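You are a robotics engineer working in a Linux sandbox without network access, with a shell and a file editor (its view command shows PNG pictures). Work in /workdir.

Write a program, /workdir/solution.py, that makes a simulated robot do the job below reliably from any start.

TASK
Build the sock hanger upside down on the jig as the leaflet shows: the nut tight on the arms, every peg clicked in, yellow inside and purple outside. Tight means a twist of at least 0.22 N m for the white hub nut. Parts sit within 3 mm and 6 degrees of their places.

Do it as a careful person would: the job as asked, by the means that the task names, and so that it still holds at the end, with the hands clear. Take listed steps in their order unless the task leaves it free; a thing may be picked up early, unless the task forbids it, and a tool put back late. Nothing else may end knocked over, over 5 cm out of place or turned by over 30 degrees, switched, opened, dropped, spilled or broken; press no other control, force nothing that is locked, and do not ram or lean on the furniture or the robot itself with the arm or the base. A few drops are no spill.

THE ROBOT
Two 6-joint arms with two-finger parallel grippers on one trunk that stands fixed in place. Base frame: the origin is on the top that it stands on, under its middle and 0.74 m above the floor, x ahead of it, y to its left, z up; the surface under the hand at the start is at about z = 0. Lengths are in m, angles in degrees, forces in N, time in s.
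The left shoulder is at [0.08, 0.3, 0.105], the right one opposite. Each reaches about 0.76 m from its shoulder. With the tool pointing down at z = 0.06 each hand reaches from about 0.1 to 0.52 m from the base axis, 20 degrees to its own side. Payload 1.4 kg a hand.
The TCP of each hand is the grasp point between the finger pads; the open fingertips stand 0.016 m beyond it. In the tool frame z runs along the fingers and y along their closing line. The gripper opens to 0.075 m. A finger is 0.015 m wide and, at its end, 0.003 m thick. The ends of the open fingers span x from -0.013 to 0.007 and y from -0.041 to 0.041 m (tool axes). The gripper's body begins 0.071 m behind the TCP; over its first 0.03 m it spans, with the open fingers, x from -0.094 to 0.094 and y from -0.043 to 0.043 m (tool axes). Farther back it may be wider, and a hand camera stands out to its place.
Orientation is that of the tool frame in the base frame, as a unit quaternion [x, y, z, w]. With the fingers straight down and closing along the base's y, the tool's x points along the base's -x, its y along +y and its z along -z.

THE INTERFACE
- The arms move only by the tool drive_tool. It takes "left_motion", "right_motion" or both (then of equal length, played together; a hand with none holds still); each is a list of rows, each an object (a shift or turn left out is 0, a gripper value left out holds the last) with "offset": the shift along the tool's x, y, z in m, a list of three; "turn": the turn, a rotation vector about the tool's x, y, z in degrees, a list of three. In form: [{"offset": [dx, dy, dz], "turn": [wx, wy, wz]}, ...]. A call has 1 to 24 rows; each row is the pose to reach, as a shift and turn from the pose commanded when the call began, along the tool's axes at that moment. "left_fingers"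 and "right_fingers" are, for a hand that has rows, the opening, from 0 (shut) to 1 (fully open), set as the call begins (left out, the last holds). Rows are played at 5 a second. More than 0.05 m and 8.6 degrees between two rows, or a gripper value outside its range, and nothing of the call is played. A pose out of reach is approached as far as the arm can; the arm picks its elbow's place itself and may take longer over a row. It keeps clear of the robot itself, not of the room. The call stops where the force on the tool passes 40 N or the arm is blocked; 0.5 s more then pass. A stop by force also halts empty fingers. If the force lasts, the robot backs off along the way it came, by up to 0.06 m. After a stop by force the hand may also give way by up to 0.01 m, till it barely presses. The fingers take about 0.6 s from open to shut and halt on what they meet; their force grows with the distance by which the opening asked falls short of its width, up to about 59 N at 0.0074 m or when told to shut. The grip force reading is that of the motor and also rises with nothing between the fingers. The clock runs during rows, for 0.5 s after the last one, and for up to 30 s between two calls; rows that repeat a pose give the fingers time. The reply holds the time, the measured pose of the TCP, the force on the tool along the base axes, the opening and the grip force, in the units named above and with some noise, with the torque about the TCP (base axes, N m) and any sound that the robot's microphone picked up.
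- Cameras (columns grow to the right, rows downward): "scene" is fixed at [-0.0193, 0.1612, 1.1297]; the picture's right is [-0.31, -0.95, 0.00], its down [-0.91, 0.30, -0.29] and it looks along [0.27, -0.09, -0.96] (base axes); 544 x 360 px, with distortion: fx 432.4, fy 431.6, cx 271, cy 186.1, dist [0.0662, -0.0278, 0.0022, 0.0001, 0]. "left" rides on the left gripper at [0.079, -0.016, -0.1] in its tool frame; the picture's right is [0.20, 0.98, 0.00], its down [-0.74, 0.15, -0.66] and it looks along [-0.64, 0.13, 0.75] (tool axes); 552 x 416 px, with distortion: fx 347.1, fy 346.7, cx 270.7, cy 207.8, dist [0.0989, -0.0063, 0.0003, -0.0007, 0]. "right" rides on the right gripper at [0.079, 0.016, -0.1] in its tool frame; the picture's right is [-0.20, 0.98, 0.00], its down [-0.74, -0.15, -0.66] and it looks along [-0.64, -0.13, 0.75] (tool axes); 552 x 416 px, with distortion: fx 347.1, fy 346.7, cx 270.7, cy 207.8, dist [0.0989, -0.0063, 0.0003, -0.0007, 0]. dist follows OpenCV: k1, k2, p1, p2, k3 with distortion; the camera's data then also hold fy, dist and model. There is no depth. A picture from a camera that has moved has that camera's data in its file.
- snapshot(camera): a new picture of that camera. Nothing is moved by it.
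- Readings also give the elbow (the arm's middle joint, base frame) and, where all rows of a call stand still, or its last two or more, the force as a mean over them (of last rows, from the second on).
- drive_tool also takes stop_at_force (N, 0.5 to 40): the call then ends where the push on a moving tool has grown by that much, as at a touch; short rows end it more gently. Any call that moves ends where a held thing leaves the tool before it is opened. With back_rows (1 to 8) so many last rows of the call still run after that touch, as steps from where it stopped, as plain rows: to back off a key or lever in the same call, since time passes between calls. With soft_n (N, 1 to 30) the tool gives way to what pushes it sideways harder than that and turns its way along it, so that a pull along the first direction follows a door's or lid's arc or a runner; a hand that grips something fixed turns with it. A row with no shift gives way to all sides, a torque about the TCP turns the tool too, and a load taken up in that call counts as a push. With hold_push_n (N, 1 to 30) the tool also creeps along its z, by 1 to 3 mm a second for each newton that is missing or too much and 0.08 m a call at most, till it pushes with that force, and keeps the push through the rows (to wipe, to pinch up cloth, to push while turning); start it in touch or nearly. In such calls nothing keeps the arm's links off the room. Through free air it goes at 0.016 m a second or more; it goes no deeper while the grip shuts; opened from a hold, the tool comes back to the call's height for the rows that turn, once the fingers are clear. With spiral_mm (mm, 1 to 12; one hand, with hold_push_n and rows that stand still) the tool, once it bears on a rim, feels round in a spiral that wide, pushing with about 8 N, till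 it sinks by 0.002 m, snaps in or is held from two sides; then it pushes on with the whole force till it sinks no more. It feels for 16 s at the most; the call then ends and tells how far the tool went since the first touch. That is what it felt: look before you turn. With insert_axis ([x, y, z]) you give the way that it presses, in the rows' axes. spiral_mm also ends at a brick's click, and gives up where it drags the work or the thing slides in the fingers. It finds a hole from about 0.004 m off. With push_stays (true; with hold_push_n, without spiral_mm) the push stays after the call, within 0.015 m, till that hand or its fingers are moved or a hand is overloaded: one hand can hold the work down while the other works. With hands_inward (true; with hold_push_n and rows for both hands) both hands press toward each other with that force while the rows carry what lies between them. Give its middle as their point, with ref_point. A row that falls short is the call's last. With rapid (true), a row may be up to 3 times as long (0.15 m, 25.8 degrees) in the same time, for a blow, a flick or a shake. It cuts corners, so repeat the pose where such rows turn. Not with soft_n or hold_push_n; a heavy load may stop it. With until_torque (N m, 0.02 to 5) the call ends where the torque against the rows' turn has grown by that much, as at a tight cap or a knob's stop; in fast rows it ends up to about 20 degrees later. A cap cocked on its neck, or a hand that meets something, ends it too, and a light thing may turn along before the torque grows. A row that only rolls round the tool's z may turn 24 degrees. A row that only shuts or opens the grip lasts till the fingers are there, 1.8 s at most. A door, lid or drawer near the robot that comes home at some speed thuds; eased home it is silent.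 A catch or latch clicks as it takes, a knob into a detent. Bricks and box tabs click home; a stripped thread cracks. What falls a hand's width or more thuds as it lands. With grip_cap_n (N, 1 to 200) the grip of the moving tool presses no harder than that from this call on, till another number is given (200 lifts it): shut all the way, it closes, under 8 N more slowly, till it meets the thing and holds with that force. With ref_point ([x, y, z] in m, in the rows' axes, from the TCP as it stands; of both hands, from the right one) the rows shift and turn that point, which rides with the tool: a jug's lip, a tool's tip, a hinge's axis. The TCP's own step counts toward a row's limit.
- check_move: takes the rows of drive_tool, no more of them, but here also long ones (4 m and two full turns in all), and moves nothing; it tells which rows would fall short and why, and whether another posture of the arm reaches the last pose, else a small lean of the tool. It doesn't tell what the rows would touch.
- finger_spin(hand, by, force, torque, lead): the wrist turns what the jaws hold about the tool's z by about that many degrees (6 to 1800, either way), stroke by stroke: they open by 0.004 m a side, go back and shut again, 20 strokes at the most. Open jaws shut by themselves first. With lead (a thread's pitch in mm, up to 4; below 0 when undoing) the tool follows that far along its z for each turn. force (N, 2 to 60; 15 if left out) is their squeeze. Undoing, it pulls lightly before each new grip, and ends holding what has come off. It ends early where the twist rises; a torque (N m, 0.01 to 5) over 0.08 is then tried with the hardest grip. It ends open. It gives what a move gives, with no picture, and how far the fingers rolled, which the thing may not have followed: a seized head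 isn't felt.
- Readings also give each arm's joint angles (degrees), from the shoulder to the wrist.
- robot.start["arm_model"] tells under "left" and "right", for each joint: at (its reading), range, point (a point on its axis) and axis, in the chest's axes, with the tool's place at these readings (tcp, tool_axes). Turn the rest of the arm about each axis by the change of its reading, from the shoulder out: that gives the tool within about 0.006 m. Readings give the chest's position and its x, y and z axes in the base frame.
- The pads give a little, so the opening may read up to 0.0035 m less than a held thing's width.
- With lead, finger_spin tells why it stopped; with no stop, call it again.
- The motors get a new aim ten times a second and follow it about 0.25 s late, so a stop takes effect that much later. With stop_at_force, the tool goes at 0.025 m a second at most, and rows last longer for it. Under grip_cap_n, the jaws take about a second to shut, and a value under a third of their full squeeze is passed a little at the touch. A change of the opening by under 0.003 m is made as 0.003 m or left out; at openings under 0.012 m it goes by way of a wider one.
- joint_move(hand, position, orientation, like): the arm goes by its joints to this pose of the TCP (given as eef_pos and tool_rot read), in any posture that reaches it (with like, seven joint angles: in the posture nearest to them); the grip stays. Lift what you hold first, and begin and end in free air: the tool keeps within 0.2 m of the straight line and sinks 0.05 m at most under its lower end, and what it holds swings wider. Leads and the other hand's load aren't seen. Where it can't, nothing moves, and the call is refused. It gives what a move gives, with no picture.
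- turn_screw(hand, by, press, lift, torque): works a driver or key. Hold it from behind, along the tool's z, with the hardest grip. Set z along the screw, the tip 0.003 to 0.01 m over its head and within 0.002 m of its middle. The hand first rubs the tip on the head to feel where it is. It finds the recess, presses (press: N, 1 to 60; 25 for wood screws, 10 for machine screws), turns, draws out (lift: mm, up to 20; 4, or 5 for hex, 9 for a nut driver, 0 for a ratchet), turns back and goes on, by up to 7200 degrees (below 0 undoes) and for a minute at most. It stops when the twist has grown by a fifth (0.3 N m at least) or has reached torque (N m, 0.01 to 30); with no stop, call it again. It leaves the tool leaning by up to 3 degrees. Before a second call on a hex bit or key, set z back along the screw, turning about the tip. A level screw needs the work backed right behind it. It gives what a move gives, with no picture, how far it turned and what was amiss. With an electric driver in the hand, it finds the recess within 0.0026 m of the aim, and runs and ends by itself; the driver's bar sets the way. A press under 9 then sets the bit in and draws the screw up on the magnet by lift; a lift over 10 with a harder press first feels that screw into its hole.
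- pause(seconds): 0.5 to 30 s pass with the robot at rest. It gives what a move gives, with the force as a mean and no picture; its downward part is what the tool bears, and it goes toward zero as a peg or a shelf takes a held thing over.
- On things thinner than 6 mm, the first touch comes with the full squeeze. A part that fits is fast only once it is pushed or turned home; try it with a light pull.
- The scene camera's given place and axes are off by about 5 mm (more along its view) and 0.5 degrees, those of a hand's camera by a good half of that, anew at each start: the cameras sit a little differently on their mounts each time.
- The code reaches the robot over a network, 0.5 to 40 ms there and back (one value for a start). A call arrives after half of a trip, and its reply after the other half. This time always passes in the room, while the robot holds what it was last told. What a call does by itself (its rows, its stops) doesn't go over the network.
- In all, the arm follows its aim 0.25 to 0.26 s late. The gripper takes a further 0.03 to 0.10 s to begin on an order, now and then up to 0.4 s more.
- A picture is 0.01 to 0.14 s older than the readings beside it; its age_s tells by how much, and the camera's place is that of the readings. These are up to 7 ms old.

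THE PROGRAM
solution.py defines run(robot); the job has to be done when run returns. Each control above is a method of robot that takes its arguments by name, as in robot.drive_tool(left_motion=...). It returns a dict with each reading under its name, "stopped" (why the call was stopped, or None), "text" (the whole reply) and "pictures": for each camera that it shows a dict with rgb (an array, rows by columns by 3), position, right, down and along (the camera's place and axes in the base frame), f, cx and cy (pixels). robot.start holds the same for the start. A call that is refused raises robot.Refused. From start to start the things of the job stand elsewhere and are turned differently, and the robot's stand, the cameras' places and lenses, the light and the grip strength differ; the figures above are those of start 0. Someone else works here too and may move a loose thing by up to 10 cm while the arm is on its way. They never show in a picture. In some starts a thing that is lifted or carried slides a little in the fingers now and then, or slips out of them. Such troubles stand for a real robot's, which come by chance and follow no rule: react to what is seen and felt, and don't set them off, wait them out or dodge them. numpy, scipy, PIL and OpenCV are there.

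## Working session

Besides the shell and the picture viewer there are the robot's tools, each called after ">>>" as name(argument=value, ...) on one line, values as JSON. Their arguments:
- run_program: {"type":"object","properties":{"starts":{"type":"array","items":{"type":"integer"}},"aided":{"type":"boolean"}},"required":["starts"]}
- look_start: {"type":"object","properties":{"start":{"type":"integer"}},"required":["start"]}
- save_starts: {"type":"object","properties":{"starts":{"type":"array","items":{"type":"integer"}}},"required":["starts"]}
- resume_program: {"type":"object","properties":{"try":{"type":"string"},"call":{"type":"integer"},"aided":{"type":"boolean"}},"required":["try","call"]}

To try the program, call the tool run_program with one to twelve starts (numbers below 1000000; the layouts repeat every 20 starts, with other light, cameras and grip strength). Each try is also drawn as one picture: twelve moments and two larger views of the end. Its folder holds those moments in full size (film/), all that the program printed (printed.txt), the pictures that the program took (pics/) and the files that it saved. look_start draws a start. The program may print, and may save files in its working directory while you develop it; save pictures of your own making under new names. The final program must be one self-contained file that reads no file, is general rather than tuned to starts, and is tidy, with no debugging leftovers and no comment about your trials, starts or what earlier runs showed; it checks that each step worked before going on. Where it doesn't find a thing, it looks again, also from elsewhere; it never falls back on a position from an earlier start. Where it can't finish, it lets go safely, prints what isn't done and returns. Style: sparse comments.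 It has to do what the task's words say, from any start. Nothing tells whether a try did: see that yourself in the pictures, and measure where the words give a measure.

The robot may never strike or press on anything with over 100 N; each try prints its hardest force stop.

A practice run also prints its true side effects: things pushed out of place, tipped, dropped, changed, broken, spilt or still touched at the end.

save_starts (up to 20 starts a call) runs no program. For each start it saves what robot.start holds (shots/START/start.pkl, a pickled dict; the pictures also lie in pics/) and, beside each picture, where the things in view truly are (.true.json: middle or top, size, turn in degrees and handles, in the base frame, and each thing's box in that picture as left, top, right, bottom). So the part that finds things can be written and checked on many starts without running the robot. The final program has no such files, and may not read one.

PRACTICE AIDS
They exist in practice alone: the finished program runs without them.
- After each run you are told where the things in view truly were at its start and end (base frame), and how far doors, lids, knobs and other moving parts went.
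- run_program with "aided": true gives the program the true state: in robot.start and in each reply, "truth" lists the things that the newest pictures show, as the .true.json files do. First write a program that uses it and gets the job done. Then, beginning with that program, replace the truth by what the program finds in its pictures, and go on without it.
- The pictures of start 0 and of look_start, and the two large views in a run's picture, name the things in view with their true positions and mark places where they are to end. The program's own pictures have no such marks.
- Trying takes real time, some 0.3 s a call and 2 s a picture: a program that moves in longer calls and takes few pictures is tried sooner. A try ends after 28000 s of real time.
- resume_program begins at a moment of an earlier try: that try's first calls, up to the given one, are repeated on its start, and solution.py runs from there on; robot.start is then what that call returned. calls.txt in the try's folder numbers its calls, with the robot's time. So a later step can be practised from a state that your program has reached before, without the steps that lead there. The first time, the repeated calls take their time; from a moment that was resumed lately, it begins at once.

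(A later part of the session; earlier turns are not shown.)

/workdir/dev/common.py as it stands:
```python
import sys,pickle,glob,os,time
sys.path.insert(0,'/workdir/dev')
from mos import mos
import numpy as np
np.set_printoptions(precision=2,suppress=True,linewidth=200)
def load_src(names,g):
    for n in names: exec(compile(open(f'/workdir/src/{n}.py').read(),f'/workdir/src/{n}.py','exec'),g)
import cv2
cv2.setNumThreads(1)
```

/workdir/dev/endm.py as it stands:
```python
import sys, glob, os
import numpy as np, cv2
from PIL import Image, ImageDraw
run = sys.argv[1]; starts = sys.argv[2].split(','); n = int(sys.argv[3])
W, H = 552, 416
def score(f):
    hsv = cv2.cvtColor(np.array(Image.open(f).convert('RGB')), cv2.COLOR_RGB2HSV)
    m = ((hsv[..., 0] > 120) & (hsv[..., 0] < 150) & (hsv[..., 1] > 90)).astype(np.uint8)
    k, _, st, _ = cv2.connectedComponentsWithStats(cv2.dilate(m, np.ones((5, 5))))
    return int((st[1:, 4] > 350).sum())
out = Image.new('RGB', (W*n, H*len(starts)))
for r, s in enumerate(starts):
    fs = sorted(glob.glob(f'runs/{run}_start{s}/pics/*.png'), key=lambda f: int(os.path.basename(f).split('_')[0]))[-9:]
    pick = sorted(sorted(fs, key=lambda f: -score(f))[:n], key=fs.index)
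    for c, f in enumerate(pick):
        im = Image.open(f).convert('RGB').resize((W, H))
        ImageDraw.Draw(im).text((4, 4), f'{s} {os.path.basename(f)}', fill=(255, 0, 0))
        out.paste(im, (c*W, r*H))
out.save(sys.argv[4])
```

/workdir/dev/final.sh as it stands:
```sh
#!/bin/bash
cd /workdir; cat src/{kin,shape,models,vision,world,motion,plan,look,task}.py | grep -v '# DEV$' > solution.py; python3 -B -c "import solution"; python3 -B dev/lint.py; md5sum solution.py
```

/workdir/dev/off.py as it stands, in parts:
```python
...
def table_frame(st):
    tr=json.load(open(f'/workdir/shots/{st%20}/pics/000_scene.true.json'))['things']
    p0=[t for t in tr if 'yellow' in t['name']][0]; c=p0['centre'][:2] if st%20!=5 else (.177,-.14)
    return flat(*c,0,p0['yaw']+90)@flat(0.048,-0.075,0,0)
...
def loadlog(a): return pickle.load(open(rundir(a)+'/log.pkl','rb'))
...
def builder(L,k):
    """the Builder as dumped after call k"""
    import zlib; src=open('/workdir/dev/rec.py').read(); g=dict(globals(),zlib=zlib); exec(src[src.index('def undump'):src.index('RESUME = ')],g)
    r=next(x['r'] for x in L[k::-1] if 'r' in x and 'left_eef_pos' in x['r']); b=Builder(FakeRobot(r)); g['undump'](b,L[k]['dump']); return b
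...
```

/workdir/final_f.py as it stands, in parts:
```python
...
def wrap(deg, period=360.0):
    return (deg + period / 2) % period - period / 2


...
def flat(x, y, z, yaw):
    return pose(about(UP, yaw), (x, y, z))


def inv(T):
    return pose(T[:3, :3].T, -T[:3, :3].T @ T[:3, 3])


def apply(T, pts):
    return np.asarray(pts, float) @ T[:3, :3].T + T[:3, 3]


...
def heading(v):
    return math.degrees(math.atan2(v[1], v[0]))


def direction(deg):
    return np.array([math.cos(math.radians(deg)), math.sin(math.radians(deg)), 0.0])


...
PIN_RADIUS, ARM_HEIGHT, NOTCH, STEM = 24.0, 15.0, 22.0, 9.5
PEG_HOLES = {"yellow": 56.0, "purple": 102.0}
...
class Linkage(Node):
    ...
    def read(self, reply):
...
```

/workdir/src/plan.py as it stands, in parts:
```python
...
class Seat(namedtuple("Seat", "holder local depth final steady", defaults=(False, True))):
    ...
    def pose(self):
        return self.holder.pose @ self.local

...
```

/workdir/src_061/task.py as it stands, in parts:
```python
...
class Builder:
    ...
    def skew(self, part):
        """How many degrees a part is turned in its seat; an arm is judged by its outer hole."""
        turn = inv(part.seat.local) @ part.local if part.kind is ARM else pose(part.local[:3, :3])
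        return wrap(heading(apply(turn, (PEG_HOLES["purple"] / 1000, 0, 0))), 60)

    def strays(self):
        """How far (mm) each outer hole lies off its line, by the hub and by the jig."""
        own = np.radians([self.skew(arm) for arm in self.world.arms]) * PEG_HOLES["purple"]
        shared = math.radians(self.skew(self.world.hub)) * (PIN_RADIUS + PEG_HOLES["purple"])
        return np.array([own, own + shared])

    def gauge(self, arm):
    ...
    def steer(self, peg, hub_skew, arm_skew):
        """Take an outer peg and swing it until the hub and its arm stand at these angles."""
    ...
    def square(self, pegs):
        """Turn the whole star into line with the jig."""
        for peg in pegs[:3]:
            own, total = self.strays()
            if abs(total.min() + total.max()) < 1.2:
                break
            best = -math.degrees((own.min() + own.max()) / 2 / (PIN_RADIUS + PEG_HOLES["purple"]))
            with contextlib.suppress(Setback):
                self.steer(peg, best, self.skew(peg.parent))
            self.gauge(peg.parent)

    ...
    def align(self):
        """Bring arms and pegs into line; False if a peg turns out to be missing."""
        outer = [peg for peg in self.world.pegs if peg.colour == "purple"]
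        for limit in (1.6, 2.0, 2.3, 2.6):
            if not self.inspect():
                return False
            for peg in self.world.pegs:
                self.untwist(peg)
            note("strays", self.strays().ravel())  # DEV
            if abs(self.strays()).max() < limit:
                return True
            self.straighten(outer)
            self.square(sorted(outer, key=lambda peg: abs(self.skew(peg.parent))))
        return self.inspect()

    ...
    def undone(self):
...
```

```bash
cd /workdir/dev && cat > u3.py <<'EOF'
from off import *
np.set_printoptions(precision=1,suppress=True,linewidth=200,floatmode='fixed')
for a in sys.argv[1:]:
    st=int(a.split(':')[1]); L=loadlog(a)
    J=table_frame(st)@flat(.065,.315,0,0)
    def lat(p,J):
        q=apply(inv(J),p)[:2]*1000; n=round((heading(q)-30)/60); d=direction(30+60*n)[:2]; return n%6,d[0]*q[1]-d[1]*q[0],d@q-126
    ks=[k for k in range(len(L)) if 'state' in L[k]]
    T=np.full(6,np.nan); Rr=T.copy()
    for k in ks[-7:]:
        for t in L[k]['r']['truth']:
            if 'purple' in t['name']: n,v,r=lat(t['centre'],J); T[n]=v; Rr[n]=r
    S=L[ks[-1]]['state']['things']; Je=S[0]@flat(0,0,0,90 if heading((inv(J)@S[0])[:3,0])<0 else -90)
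    E=np.full(6,np.nan); F=E.copy(); Er=E.copy()
    hub=apply(inv(Je),S[8][:3,3])
    for i in range(1,7):
        n,v,r=lat(apply(S[i],(.102,0,0)),Je); E[n]=v; Er[n]=r
        F[n]=lat(apply(S[i],(.102,0,0)),Je@pose(None,(hub[0],hub[1],0)))[1]
    h=[(apply(inv(J),t['centre'])[:2]*1000,t['yaw']) for k in ks[-7:] for t in L[k]['r']['truth'] if t['name']=='hanger hub'][-1:]
    print(a,'\n true',T,'rad',Rr,'\n est ',E,'rad',Er,'\n nohb',F,'hub true',h,'est',hub[:2]*1000,round(wrap(heading((inv(S[0])@S[8])[:3,0]),60),2))
    del L
EOF
python3 u3.py 060:411 060:413 060:419 060:404 060:401 057:400 057:413 057:418 057:404 057:407 057:412 2>&1 | tail -50
```

```text
060:411 
 true [-0.3  nan  nan -0.4  nan  nan] rad [-1.5  nan  nan  0.8  nan  nan] 
 est  [ 0.3 -1.1  1.2 -0.4 -0.2 -0.6] rad [-1.3 -1.0  0.5  0.5  0.3 -0.6] 
 nohb [ 0.7 -1.5  0.4 -0.7  0.2  0.2] hub true [(array([ 0.0, -1.0]), 90.0)] est [-0.4 -0.7] -0.28
060:413 
 true [ nan  nan  nan -1.3  nan -0.1] rad [ nan  nan  nan  0.3  nan -0.1] 
 est  [-1.0 -0.0 -1.5 -1.1 -0.6 -0.5] rad [-0.0 -0.1 -0.5 -0.4  0.1 -0.0] 
 nohb [-1.3 -0.0 -1.2 -0.9 -0.7 -0.8] hub true [(array([0.0, 1.0]), 89.0)] est [0.0 0.3] -0.59
060:419 
 true [ nan  2.0  nan -0.4 -1.0  nan] rad [ nan  1.0  nan  0.8 -1.0  nan] 
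 est  [ 0.4  1.8  0.9  0.0 -0.9 -0.5] rad [-0.0  0.3  0.2  0.1 -1.2 -0.6] 
 nohb [-0.1  1.4  1.0  0.6 -0.4 -0.6] hub true [(array([0.0, 0.0]), -90.0)] est [-0.5  0.3] 0.18
060:404 
 true [-1.3  0.0 -0.9  nan -1.0  nan] rad [0.3 0.0 0.4 nan 0.0 nan] 
 est  [-0.5 -0.5 -0.4 -2.2 -0.8  0.5] rad [ 0.6  0.6  0.8 -0.2 -0.5 -1.2] 
 nohb [-1.4 -0.4  0.5 -1.4 -0.8 -0.4] hub true [(array([0.0, 1.0]), -90.0)] est [0.1 1.0] -0.15
060:401 
 true [ nan  nan  2.7  1.8  nan -0.9] rad [nan nan 0.6 0.9 nan 0.4] 
 est  [ 0.7  1.3  2.2  1.8  2.0 -0.3] rad [-0.5 -1.1 -0.3  0.1 -0.4  0.5] 
 nohb [1.1 1.3 1.9 1.4 2.1 0.1] hub true [(array([ 0.0, -1.0]), -89.0)] est [-0.0 -0.4] 0.26
057:400 
 true [ 0.9  nan -0.9  nan  nan  nan] rad [0.4 nan 0.4 nan nan nan] 
 est  [ 0.0  1.8 -0.4 -0.0  0.2  0.2] rad [-0.1 -0.7  0.4  0.7 -0.2 -0.3] 
 nohb [ 0.3  1.5 -0.9 -0.3  0.5  0.7] hub true [(array([0.0, 0.0]), -90.0)] est [-0.2 -0.4] 0.08
057:413 
 true [-52.2   nan   nan -34.2 -53.0 -13.5] rad [-17.6   nan   nan   3.2   9.0   0.7] 
 est  [ 2.9  7.3 14.4  7.6  4.8 -6.7] rad [-2.1 -7.4 -5.4  1.9  6.1  4.6] 
 nohb [ 9.6  8.9  9.3  0.8  3.2 -1.6] hub true [(array([ -1.0, -19.0]), 69.0)] est [ 1.6 -6.9] 2.63
057:418 
 true [ nan -1.0 -0.9  nan  nan -0.1] rad [ nan  0.0  0.4  nan  nan -0.1] 
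 est  [-0.8 -1.4 -2.0 -1.3 -0.2  0.8] rad [-0.3  0.3  0.9 -1.2 -0.9 -0.5] 
 nohb [-1.2 -1.2 -1.4 -0.9 -0.3  0.2] hub true [(array([0.0, 0.0]), 89.0)] est [0.1 0.5] -0.46
057:404 
 true [  nan   nan   nan   nan -65.0   nan] rad [  nan   nan   nan   nan 114.0   nan] 
 est  [2.2 1.8 4.7 4.3 4.2 4.0] rad [-0.1  0.1 -0.5 -0.4  0.3  0.7] 
 nohb [2.3 1.9 4.8 4.3 4.1 3.9] hub true [(array([  61.0, -187.0]), 69.0)] est [0.1 0.0] -0.28
057:407 
 true [  nan   nan   nan   nan -17.0   nan] rad [  nan   nan   nan   nan 264.0   nan] 
 est  [-0.1 -4.0  4.2  1.0  1.2  0.1] rad [-0.0 -0.4 -0.3 -0.6 -0.0 -0.3] 
 nohb [-0.1 -4.2  4.0  1.0  1.4  0.3] hub true [(array([ 0.0, -1.0]), 90.0)] est [-0.2 -0.1] -0.86
057:412 
 true [ nan  nan -0.9  nan  nan  0.8] rad [ nan  nan  0.4  nan  nan -0.6] 
 est  [-1.4 -0.1 -1.6 -0.2 -1.2  0.8] rad [-0.3  1.0  0.4 -0.1 -1.2 -0.9] 
 nohb [-1.8 -0.1 -1.2  0.2 -1.2  0.4] hub true [(array([0.0, 1.0]), 90.0)] est [0.0 0.4] -0.03
```

```bash
cd /workdir && diff -rq src src_061; cat > dev/e33.py <<'EOF'
p='/workdir/src/task.py'; s=open(p).read()
def sub(a,b):
    global s
    assert s.count(a)==1,a
    s=s.replace(a,b)
sub('''        own = np.radians([self.skew(arm) for arm in self.world.arms]) * PEG_HOLES["purple"]
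        shared = math.radians(self.skew(self.world.hub)) * (PIN_RADIUS + PEG_HOLES["purple"])
        return np.array([own, own + shared])
''','''        hub, arms = self.world.hub, self.world.arms
        own = np.radians([self.skew(arm) for arm in arms]) * PEG_HOLES["purple"]
        turn = math.radians(self.skew(hub)) * (PIN_RADIUS + PEG_HOLES["purple"])
        shift = [1000 * hub.local[:2, 3] @ (hub.local @ arm.local)[:2, 1] for arm in arms]
        return np.array([own, own + turn + shift])
''')
sub('''            own, total = self.strays()
            if abs(total.min() + total.max()) < 1.2:
                break
            best = -math.degrees((own.min() + own.max()) / 2 / (PIN_RADIUS + PEG_HOLES["purple"]))
            with contextlib.suppress(Setback):
                self.steer(peg, best, self.skew(peg.parent))
''','''            by_jig = self.strays()[1]
            middle = (by_jig.min() + by_jig.max()) / 2
            if abs(middle) < 0.6:
                break
            turn = math.degrees(middle / (PIN_RADIUS + PEG_HOLES["purple"]))
            with contextlib.suppress(Setback):
                self.steer(peg, self.skew(self.world.hub) - turn, self.skew(peg.parent))
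''')
sub("for limit in (1.6, 2.0, 2.3, 2.6):","for limit in (1.7, 1.9, 2.1, 2.3, 2.5):")
open(p,'w').write(s)
EOF
python3 dev/e33.py && diff src_061/task.py src/task.py; grep -n "strays()" src/*.py
cat > dev/u4.py <<'EOF'
from off import *
np.set_printoptions(precision=1,suppress=True,linewidth=200,floatmode='fixed')
for a in sys.argv[1:]:
    L=loadlog(a); k=max(i for i,e in enumerate(L) if 'dump' in e); b=builder(L,k); w=b.world
    st=[e['state'] for e in L if 'state' in e][-1]['things']
    for t in (w.jig,w.hub,*w.arms): T=st[w.things.index(t)]; t.local=inv(t.parent.pose)@T if t.parent else T
    direct=[]
    for x in w.arms:
        q=apply(inv(w.jig.pose)@x.pose,(.102,0,0))[:2]*1000; d=direction(60*round(heading(q)/60))[:2]; direct.append(d[0]*q[1]-d[1]*q[0])
    print(a,'own',b.strays()[0],'by jig',b.strays()[1],'direct',np.array(direct),b.undone()); del L
EOF
cd dev && python3 u4.py 060:411 060:413 060:419 060:404 060:401 057:418 057:412
```

```text
412,414c412,416
<         own = np.radians([self.skew(arm) for arm in self.world.arms]) * PEG_HOLES["purple"]
<         shared = math.radians(self.skew(self.world.hub)) * (PIN_RADIUS + PEG_HOLES["purple"])
<         return np.array([own, own + shared])
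---
>         hub, arms = self.world.hub, self.world.arms
>         own = np.radians([self.skew(arm) for arm in arms]) * PEG_HOLES["purple"]
>         turn = math.radians(self.skew(hub)) * (PIN_RADIUS + PEG_HOLES["purple"])
>         shift = [1000 * hub.local[:2, 3] @ (hub.local @ arm.local)[:2, 1] for arm in arms]
>         return np.array([own, own + turn + shift])
493,494c495,497
<             own, total = self.strays()
<             if abs(total.min() + total.max()) < 1.2:
---
>             by_jig = self.strays()[1]
>             middle = (by_jig.min() + by_jig.max()) / 2
>             if abs(middle) < 0.6:
496c499
<             best = -math.degrees((own.min() + own.max()) / 2 / (PIN_RADIUS + PEG_HOLES["purple"]))
---
>             turn = math.degrees(middle / (PIN_RADIUS + PEG_HOLES["purple"]))
498c501
<                 self.steer(peg, best, self.skew(peg.parent))
---
>                 self.steer(peg, self.skew(self.world.hub) - turn, self.skew(peg.parent))
520c523
<         for limit in (1.6, 2.0, 2.3, 2.6):
---
>         for limit in (1.7, 1.9, 2.1, 2.3, 2.5):
src/task.py:495:            by_jig = self.strays()[1]
src/task.py:528:            note("strays", self.strays().ravel())  # DEV
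src/task.py:529:            if abs(self.strays()).max() < limit:
src/task.py:586:            faults += ["arm out of line"] * sum(abs(self.strays()).max(0) > 3)
src/task.py:606:        print(f"The sock hanger is built, true to {abs(builder.strays()).max():.1f} mm.")
060:411 own [-0.1  0.8  1.1  1.3  0.8 -0.9] by jig [-0.4 -0.6  1.2  0.3 -0.2 -1.1] direct [-0.4 -0.6  1.2  0.3 -0.2 -1.1] []
060:413 own [0.4 0.1 0.6 0.5 0.0 1.3] by jig [-1.1 -1.5 -0.6 -0.5 -1.1 -0.0] direct [-1.1 -1.5 -0.6 -0.5 -1.0 -0.0] []
060:419 own [ 0.2  1.0  0.6 -1.0 -0.8 -0.5] by jig [ 0.0  1.8  0.9 -0.5 -0.9  0.4] direct [ 0.0  1.8  0.9 -0.5 -0.9  0.4] []
060:404 own [-0.1 -1.0 -1.1 -0.5  0.8 -0.1] by jig [-0.5 -0.5 -2.2 -0.8 -0.4  0.5] direct [-0.5 -0.5 -2.2 -0.8 -0.4  0.5] []
060:401 own [ 0.5  0.9 -0.5  1.5  0.7  1.3] by jig [ 0.7  1.8 -0.3  2.0  1.3  2.3] direct [ 0.7  1.8 -0.3  2.0  1.3  2.2] []
057:418 own [ 0.7 -0.2  0.1  1.2 -0.2 -0.4] by jig [-0.2 -0.8 -1.3  0.8 -1.4 -2.0] direct [-0.2 -0.8 -1.3  0.8 -1.4 -2.0] ['1 x purple peg twisted']
057:412 own [-1.1  0.0  0.5  0.2 -1.7 -1.1] by jig [-1.2 -0.1  0.8 -0.2 -1.4 -1.6] direct [-1.2 -0.1  0.8 -0.2 -1.4 -1.6] []
```

```bash
cd /workdir && bash dev/final.sh && cp solution.py final_g.py && cp -r src src_065 && diff final_f.py solution.py | grep -c '^[<>]'
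```

```text
undefined []
unused ['run']
unused attrs set()
_add_solid {'edges'}
2851 lines
dbf8a5d69485a5621fbb4029aaaeaaec  solution.py
19
```

>>> run_program(starts=[355,357,360,366,369,373])

```text
start 355: the program ran to its end; ended at 2826 s after 1654 calls; force stops 0; side effects: none; picture: runs/065_start355/film.png
truly, at the start (base frame, m): hanger hub middle [0.366, -0.322, 0.041], turned 18.0 degrees; hanger arm middle [0.437, 0.354, 0.008], turned -75.0 degrees; hanger arm middle [0.133, 0.337, 0.008], turned -87.0 degrees; hanger arm middle [0.16, 0.188, 0.008], turned 54.0 degrees; hanger arm middle [0.535, 0.464, 0.008], turned 177.0 degrees; hanger arm middle [0.26, 0.518, 0.008], turned 158.0 degrees; white hub nut middle [0.233, -0.385, 0.011], turned 143.0 degrees; yellow hanger peg middle [0.227, -0.14, 0.037], turned -90.0 degrees; yellow hanger peg middle [0.275, -0.19, 0.037], turned -90.0 degrees; yellow hanger peg middle [0.227, -0.24, 0.037], turned -90.0 degrees; yellow hanger peg middle [0.275, -0.29, 0.037], turned -90.0 degrees; yellow hanger peg middle [0.323, -0.19, 0.037], turned -90.0 degrees; yellow hanger peg middle [0.323, -0.24, 0.037], turned -90.0 degrees; purple hanger peg middle [0.227, -0.19, 0.037], turned -90.0 degrees; purple hanger peg middle [0.227, -0.29, 0.037], turned -90.0 degrees; purple hanger peg middle [0.275, -0.14, 0.037], turned -90.0 degrees
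truly, at the end (base frame, m): hanger hub middle [0.34, 0.101, 0.062], turned 89.0 degrees; hanger arm middle [0.339, 0.023, 0.078], turned -91.0 degrees; hanger arm middle [0.407, 0.062, 0.078], turned -31.0 degrees; hanger arm middle [0.273, 0.062, 0.078], turned -150.0 degrees; hanger arm middle [0.273, 0.139, 0.078], turned 150.0 degrees; hanger arm middle [0.341, 0.178, 0.078], turned 90.0 degrees; white hub nut middle [0.34, 0.101, 0.096], turned -173.0 degrees; yellow hanger peg middle [0.341, 0.181, 0.106], turned -91.0 degrees; yellow hanger peg middle [0.41, 0.14, 0.106], turned 30.0 degrees; yellow hanger peg middle [0.27, 0.061, 0.106], turned -149.0 degrees; yellow hanger peg middle [0.339, 0.02, 0.106], turned -90.0 degrees; yellow hanger peg middle [0.271, 0.141, 0.106], turned -29.0 degrees; yellow hanger peg middle [0.409, 0.06, 0.106], turned -30.0 degrees; purple hanger peg middle [0.449, 0.164, 0.106], turned 30.0 degrees; purple hanger peg middle [0.23, 0.038, 0.106], turned -150.0 degrees; purple hanger peg middle [0.341, 0.227, 0.106], turned -91.0 degrees
The sock hanger is built, true to 1.7 mm.

start 357: the program ran to its end; ended at 2182 s after 1342 calls; force stops 0; side effects: none; picture: runs/065_start357/film.png
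truly, at the start (base frame, m): hanger hub middle [0.583, -0.231, 0.029], turned -80.0 degrees; hanger arm middle [0.248, 0.42, 0.008], turned 87.0 degrees; hanger arm middle [0.169, 0.182, 0.008], turned -137.0 degrees; hanger arm middle [0.445, 0.406, 0.008], turned 157.0 degrees; hanger arm middle [0.431, 0.245, 0.008], turned -143.0 degrees; hanger arm middle [0.569, 0.297, 0.008], turned -100.0 degrees; white hub nut middle [0.428, -0.396, 0.011], turned 88.0 degrees; yellow hanger peg middle [0.277, -0.19, 0.037], turned -90.0 degrees; yellow hanger peg middle [0.325, -0.24, 0.037], turned -90.0 degrees; yellow hanger peg middle [0.277, -0.29, 0.037], turned -90.0 degrees; yellow hanger peg middle [0.325, -0.34, 0.037], turned -90.0 degrees; yellow hanger peg middle [0.373, -0.24, 0.037], turned -90.0 degrees; yellow hanger peg middle [0.373, -0.29, 0.037], turned -90.0 degrees; purple hanger peg middle [0.277, -0.24, 0.037], turned -90.0 degrees; purple hanger peg middle [0.277, -0.34, 0.037], turned -90.0 degrees; purple hanger peg middle [0.325, -0.19, 0.037], turned -90.0 degrees
truly, at the end (base frame, m): hanger hub middle [0.39, 0.05, 0.062], turned -90.0 degrees; hanger arm middle [0.457, 0.089, 0.078], turned 30.0 degrees; hanger arm middle [0.324, 0.012, 0.078], turned -150.0 degrees; hanger arm middle [0.39, 0.127, 0.078], turned 90.0 degrees; hanger arm middle [0.458, 0.012, 0.078], turned -29.0 degrees; hanger arm middle [0.324, 0.089, 0.078], turned 150.0 degrees; hanger arm middle [0.39, -0.026, 0.078], turned -90.0 degrees; white hub nut middle [0.39, 0.05, 0.096], turned 144.0 degrees; yellow hanger peg middle [0.459, 0.091, 0.106], turned 29.0 degrees; yellow hanger peg middle [0.321, 0.011, 0.106], turned -150.0 degrees; yellow hanger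 peg middle [0.39, 0.13, 0.107], turned -89.0 degrees; yellow hanger peg middle [0.39, -0.03, 0.106], turned -90.0 degrees; yellow hanger peg middle [0.321, 0.091, 0.106], turned -30.0 degrees; yellow hanger peg middle [0.46, 0.01, 0.106], turned -29.0 degrees; purple hanger peg middle [0.499, 0.114, 0.106], turned -150.0 degrees; purple hanger peg middle [0.389, -0.075, 0.107], turned -90.0 degrees
The sock hanger is built, true to 1.6 mm.

start 360: the program ran to its end; ended at 2055 s after 1308 calls; force stops 1, the hardest at 40 N; side effects: none; picture: runs/065_start360/film.png
truly, at the start (base frame, m): hanger hub middle [0.376, -0.387, 0.029], turned 163.0 degrees; hanger arm middle [0.1, 0.109, 0.008], turned 26.0 degrees; hanger arm middle [0.329, 0.235, 0.008], turned 178.0 degrees; hanger arm middle [0.3, 0.304, 0.008], turned -22.0 degrees; hanger arm middle [0.316, 0.483, 0.008], turned 88.0 degrees; hanger arm middle [0.494, 0.342, 0.008], turned -86.0 degrees; hanger arm middle [0.172, 0.302, 0.008], turned 54.0 degrees; yellow hanger peg middle [0.227, -0.19, 0.037], turned -90.0 degrees; yellow hanger peg middle [0.275, -0.24, 0.037], turned -90.0 degrees; yellow hanger peg middle [0.227, -0.29, 0.037], turned -90.0 degrees; yellow hanger peg middle [0.275, -0.34, 0.037], turned -90.0 degrees; yellow hanger peg middle [0.323, -0.24, 0.037], turned -90.0 degrees; yellow hanger peg middle [0.323, -0.29, 0.037], turned -90.0 degrees; purple hanger peg middle [0.227, -0.24, 0.037], turned -90.0 degrees; purple hanger peg middle [0.227, -0.34, 0.037], turned -90.0 degrees; purple hanger peg middle [0.275, -0.19, 0.037], turned -90.0 degrees
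truly, at the end (base frame, m): hanger hub middle [0.339, 0.05, 0.062], turned -90.0 degrees; hanger arm middle [0.339, 0.126, 0.078], turned 91.0 degrees; hanger arm middle [0.273, 0.088, 0.078], turned 151.0 degrees; hanger arm middle [0.34, -0.027, 0.078], turned -89.0 degrees; hanger arm middle [0.406, 0.011, 0.078], turned -30.0 degrees; hanger arm middle [0.273, 0.012, 0.078], turned -150.0 degrees; hanger arm middle [0.407, 0.088, 0.078], turned 31.0 degrees; white hub nut middle [0.339, 0.05, 0.096], turned 106.0 degrees; yellow hanger peg middle [0.339, 0.129, 0.106], turned -90.0 degrees; yellow hanger peg middle [0.27, 0.01, 0.106], turned -150.0 degrees; yellow hanger peg middle [0.27, 0.09, 0.106], turned -29.0 degrees; yellow hanger peg middle [0.409, 0.009, 0.106], turned -29.0 degrees; yellow hanger peg middle [0.409, 0.09, 0.106], turned -148.0 degrees; yellow hanger peg middle [0.34, -0.03, 0.106], turned -89.0 degrees; purple hanger peg middle [0.449, 0.113, 0.107], turned -150.0 degrees; purple hanger peg middle [0.23, 0.112, 0.106], turned -30.0 degrees
The sock hanger is built, true to 1.8 mm.

start 366: the program ran to its end; ended at 2610 s after 1452 calls; force stops 0; side effects: none; picture: runs/065_start366/film.png
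truly, at the start (base frame, m): hanger hub middle [0.184, -0.183, 0.041], turned 32.0 degrees; hanger arm middle [0.276, 0.284, 0.008], turned 27.0 degrees; hanger arm middle [0.624, 0.404, 0.008], turned -35.0 degrees; hanger arm middle [0.328, 0.415, 0.008], turned 124.0 degrees; hanger arm middle [0.534, 0.553, 0.008], turned 26.0 degrees; hanger arm middle [0.678, 0.3, 0.008], turned -154.0 degrees; hanger arm middle [0.773, 0.269, 0.008], turned -128.0 degrees; white hub nut middle [0.213, -0.233, 0.011], turned -131.0 degrees; yellow hanger peg middle [0.203, 0.094, 0.037], turned -135.0 degrees; yellow hanger peg middle [0.202, 0.025, 0.037], turned -135.0 degrees; yellow hanger peg middle [0.132, 0.023, 0.037], turned -135.0 degrees; yellow hanger peg middle [0.235, -0.009, 0.037], turned -135.0 degrees; yellow hanger peg middle [0.2, -0.045, 0.037], turned -135.0 degrees; purple hanger peg middle [0.168, 0.059, 0.037], turned -135.0 degrees; purple hanger peg middle [0.097, -0.012, 0.037], turned -135.0 degrees; purple hanger peg middle [0.237, 0.06, 0.037], turned -135.0 degrees
truly, at the end (base frame, m): hanger hub middle [0.453, 0.184, 0.062], turned 45.0 degrees; hanger arm middle [0.399, 0.13, 0.078], turned -135.0 degrees; hanger arm middle [0.528, 0.165, 0.078], turned -14.0 degrees; hanger arm middle [0.434, 0.258, 0.078], turned 105.0 degrees; hanger arm middle [0.506, 0.239, 0.078], turned 46.0 degrees; hanger arm middle [0.379, 0.203, 0.078], turned 165.0 degrees; hanger arm middle [0.473, 0.11, 0.078], turned -75.0 degrees; white hub nut middle [0.453, 0.184, 0.096], turned -80.0 degrees; yellow hanger peg middle [0.433, 0.262, 0.106], turned -76.0 degrees; yellow hanger peg middle [0.397, 0.128, 0.106], turned -135.0 degrees; yellow hanger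 peg middle [0.376, 0.204, 0.106], turned -15.0 degrees; yellow hanger peg middle [0.531, 0.164, 0.107], turned 165.0 degrees; yellow hanger peg middle [0.474, 0.107, 0.106], turned -74.0 degrees; yellow hanger peg middle [0.509, 0.241, 0.106], turned -135.0 degrees; purple hanger peg middle [0.364, 0.095, 0.106], turned -136.0 degrees; purple hanger peg middle [0.575, 0.152, 0.107], turned -13.0 degrees
The sock hanger is built, true to 1.8 mm.

start 369: the program ran to its end; ended at 2502 s after 1512 calls; force stops 2, the hardest at 40 N; side effects: none; picture: runs/065_start369/film.png
truly, at the start (base frame, m): hanger hub middle [0.183, -0.238, 0.041], turned 47.0 degrees; hanger arm middle [0.533, 0.587, 0.008], turned 167.0 degrees; hanger arm middle [0.643, 0.494, 0.008], turned -110.0 degrees; hanger arm middle [0.622, 0.308, 0.008], turned 139.0 degrees; hanger arm middle [0.335, 0.501, 0.008], turned 108.0 degrees; hanger arm middle [0.725, 0.23, 0.008], turned -141.0 degrees; hanger arm middle [0.782, 0.352, 0.008], turned 55.0 degrees; white hub nut middle [0.086, -0.146, 0.011], turned -43.0 degrees; yellow hanger peg middle [0.203, 0.094, 0.037], turned -135.0 degrees; yellow hanger peg middle [0.202, 0.025, 0.037], turned -135.0 degrees; yellow hanger peg middle [0.132, 0.023, 0.037], turned -135.0 degrees; yellow hanger peg middle [0.131, -0.046, 0.037], turned -135.0 degrees; yellow hanger peg middle [0.235, -0.009, 0.037], turned -135.0 degrees; yellow hanger peg middle [0.2, -0.045, 0.037], turned -135.0 degrees; purple hanger peg middle [0.168, 0.059, 0.037], turned -135.0 degrees; purple hanger peg middle [0.097, -0.012, 0.037], turned -135.0 degrees
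truly, at the end (base frame, m): hanger hub middle [0.452, 0.184, 0.062], turned -135.0 degrees; hanger arm middle [0.398, 0.129, 0.078], turned -134.0 degrees; hanger arm middle [0.506, 0.238, 0.078], turned 46.0 degrees; hanger arm middle [0.378, 0.204, 0.078], turned 165.0 degrees; hanger arm middle [0.432, 0.257, 0.078], turned 106.0 degrees; hanger arm middle [0.472, 0.109, 0.078], turned -75.0 degrees; hanger arm middle [0.527, 0.164, 0.078], turned -15.0 degrees; white hub nut middle [0.452, 0.184, 0.096], turned 7.0 degrees; yellow hanger peg middle [0.395, 0.127, 0.106], turned -134.0 degrees; yellow hanger peg middle [0.431, 0.26, 0.106], turned -74.0 degrees; yellow hanger peg middle [0.375, 0.205, 0.106], turned -16.0 degrees; yellow hanger peg middle [0.53, 0.163, 0.106], turned -16.0 degrees; yellow hanger peg middle [0.508, 0.24, 0.106], turned -134.0 degrees; yellow hanger peg middle [0.473, 0.106, 0.106], turned -76.0 degrees; purple hanger peg middle [0.362, 0.094, 0.107], turned -135.0 degrees; purple hanger peg middle [0.574, 0.151, 0.106], turned -14.0 degrees
The sock hanger is built, true to 1.3 mm.

start 373: the program ran to its end; ended at 1767 s after 1102 calls; force stops 0; side effects: none; picture: runs/065_start373/film.png
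truly, at the start (base frame, m): hanger hub middle [0.454, -0.235, 0.029], turned -27.0 degrees; hanger arm middle [0.202, 0.29, 0.008], turned -133.0 degrees; hanger arm middle [0.288, 0.421, 0.008], turned -85.0 degrees; hanger arm middle [0.348, 0.449, 0.008], turned -86.0 degrees; hanger arm middle [0.43, 0.293, 0.008], turned 8.0 degrees; hanger arm middle [0.476, 0.516, 0.008], turned 101.0 degrees; hanger arm middle [0.556, 0.384, 0.008], turned 60.0 degrees; white hub nut middle [0.679, -0.189, 0.011], turned 166.0 degrees; yellow hanger peg middle [0.277, -0.14, 0.037], turned -90.0 degrees; yellow hanger peg middle [0.325, -0.19, 0.037], turned -90.0 degrees; yellow hanger peg middle [0.277, -0.24, 0.037], turned -90.0 degrees; yellow hanger peg middle [0.325, -0.29, 0.037], turned -90.0 degrees; yellow hanger peg middle [0.373, -0.19, 0.037], turned -90.0 degrees; yellow hanger peg middle [0.373, -0.24, 0.037], turned -90.0 degrees; purple hanger peg middle [0.277, -0.19, 0.037], turned -90.0 degrees; purple hanger peg middle [0.277, -0.29, 0.037], turned -90.0 degrees
truly, at the end (base frame, m): hanger hub middle [0.389, 0.101, 0.062], turned 90.0 degrees; hanger arm middle [0.389, 0.178, 0.078], turned 90.0 degrees; hanger arm middle [0.323, 0.062, 0.078], turned -149.0 degrees; hanger arm middle [0.323, 0.14, 0.078], turned 149.0 degrees; hanger arm middle [0.39, 0.023, 0.078], turned -90.0 degrees; hanger arm middle [0.456, 0.14, 0.078], turned 30.0 degrees; hanger arm middle [0.455, 0.062, 0.078], turned -31.0 degrees; white hub nut middle [0.389, 0.101, 0.096], turned -164.0 degrees; yellow hanger peg middle [0.389, 0.181, 0.106], turned -90.0 degrees; yellow hanger peg middle [0.459, 0.141, 0.106], turned 29.0 degrees; yellow hanger peg middle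 [0.458, 0.06, 0.106], turned -31.0 degrees; yellow hanger peg middle [0.39, 0.02, 0.106], turned -89.0 degrees; yellow hanger peg middle [0.32, 0.06, 0.106], turned -149.0 degrees; yellow hanger peg middle [0.32, 0.141, 0.106], turned -30.0 degrees; purple hanger peg middle [0.498, 0.036, 0.106], turned -31.0 degrees; purple hanger peg middle [0.39, -0.026, 0.106], turned -89.0 degrees
The sock hanger is built, true to 1.5 mm.
```

```bash
cd /workdir; md5sum solution.py final_g.py; python3 dev/endm.py 065 355,357,360 3 v/end_a.png; python3 dev/endm.py 065 366,369,373 3 v/end_b.png
```

```text
dbf8a5d69485a5621fbb4029aaaeaaec  solution.py
dbf8a5d69485a5621fbb4029aaaeaaec  final_g.py
```

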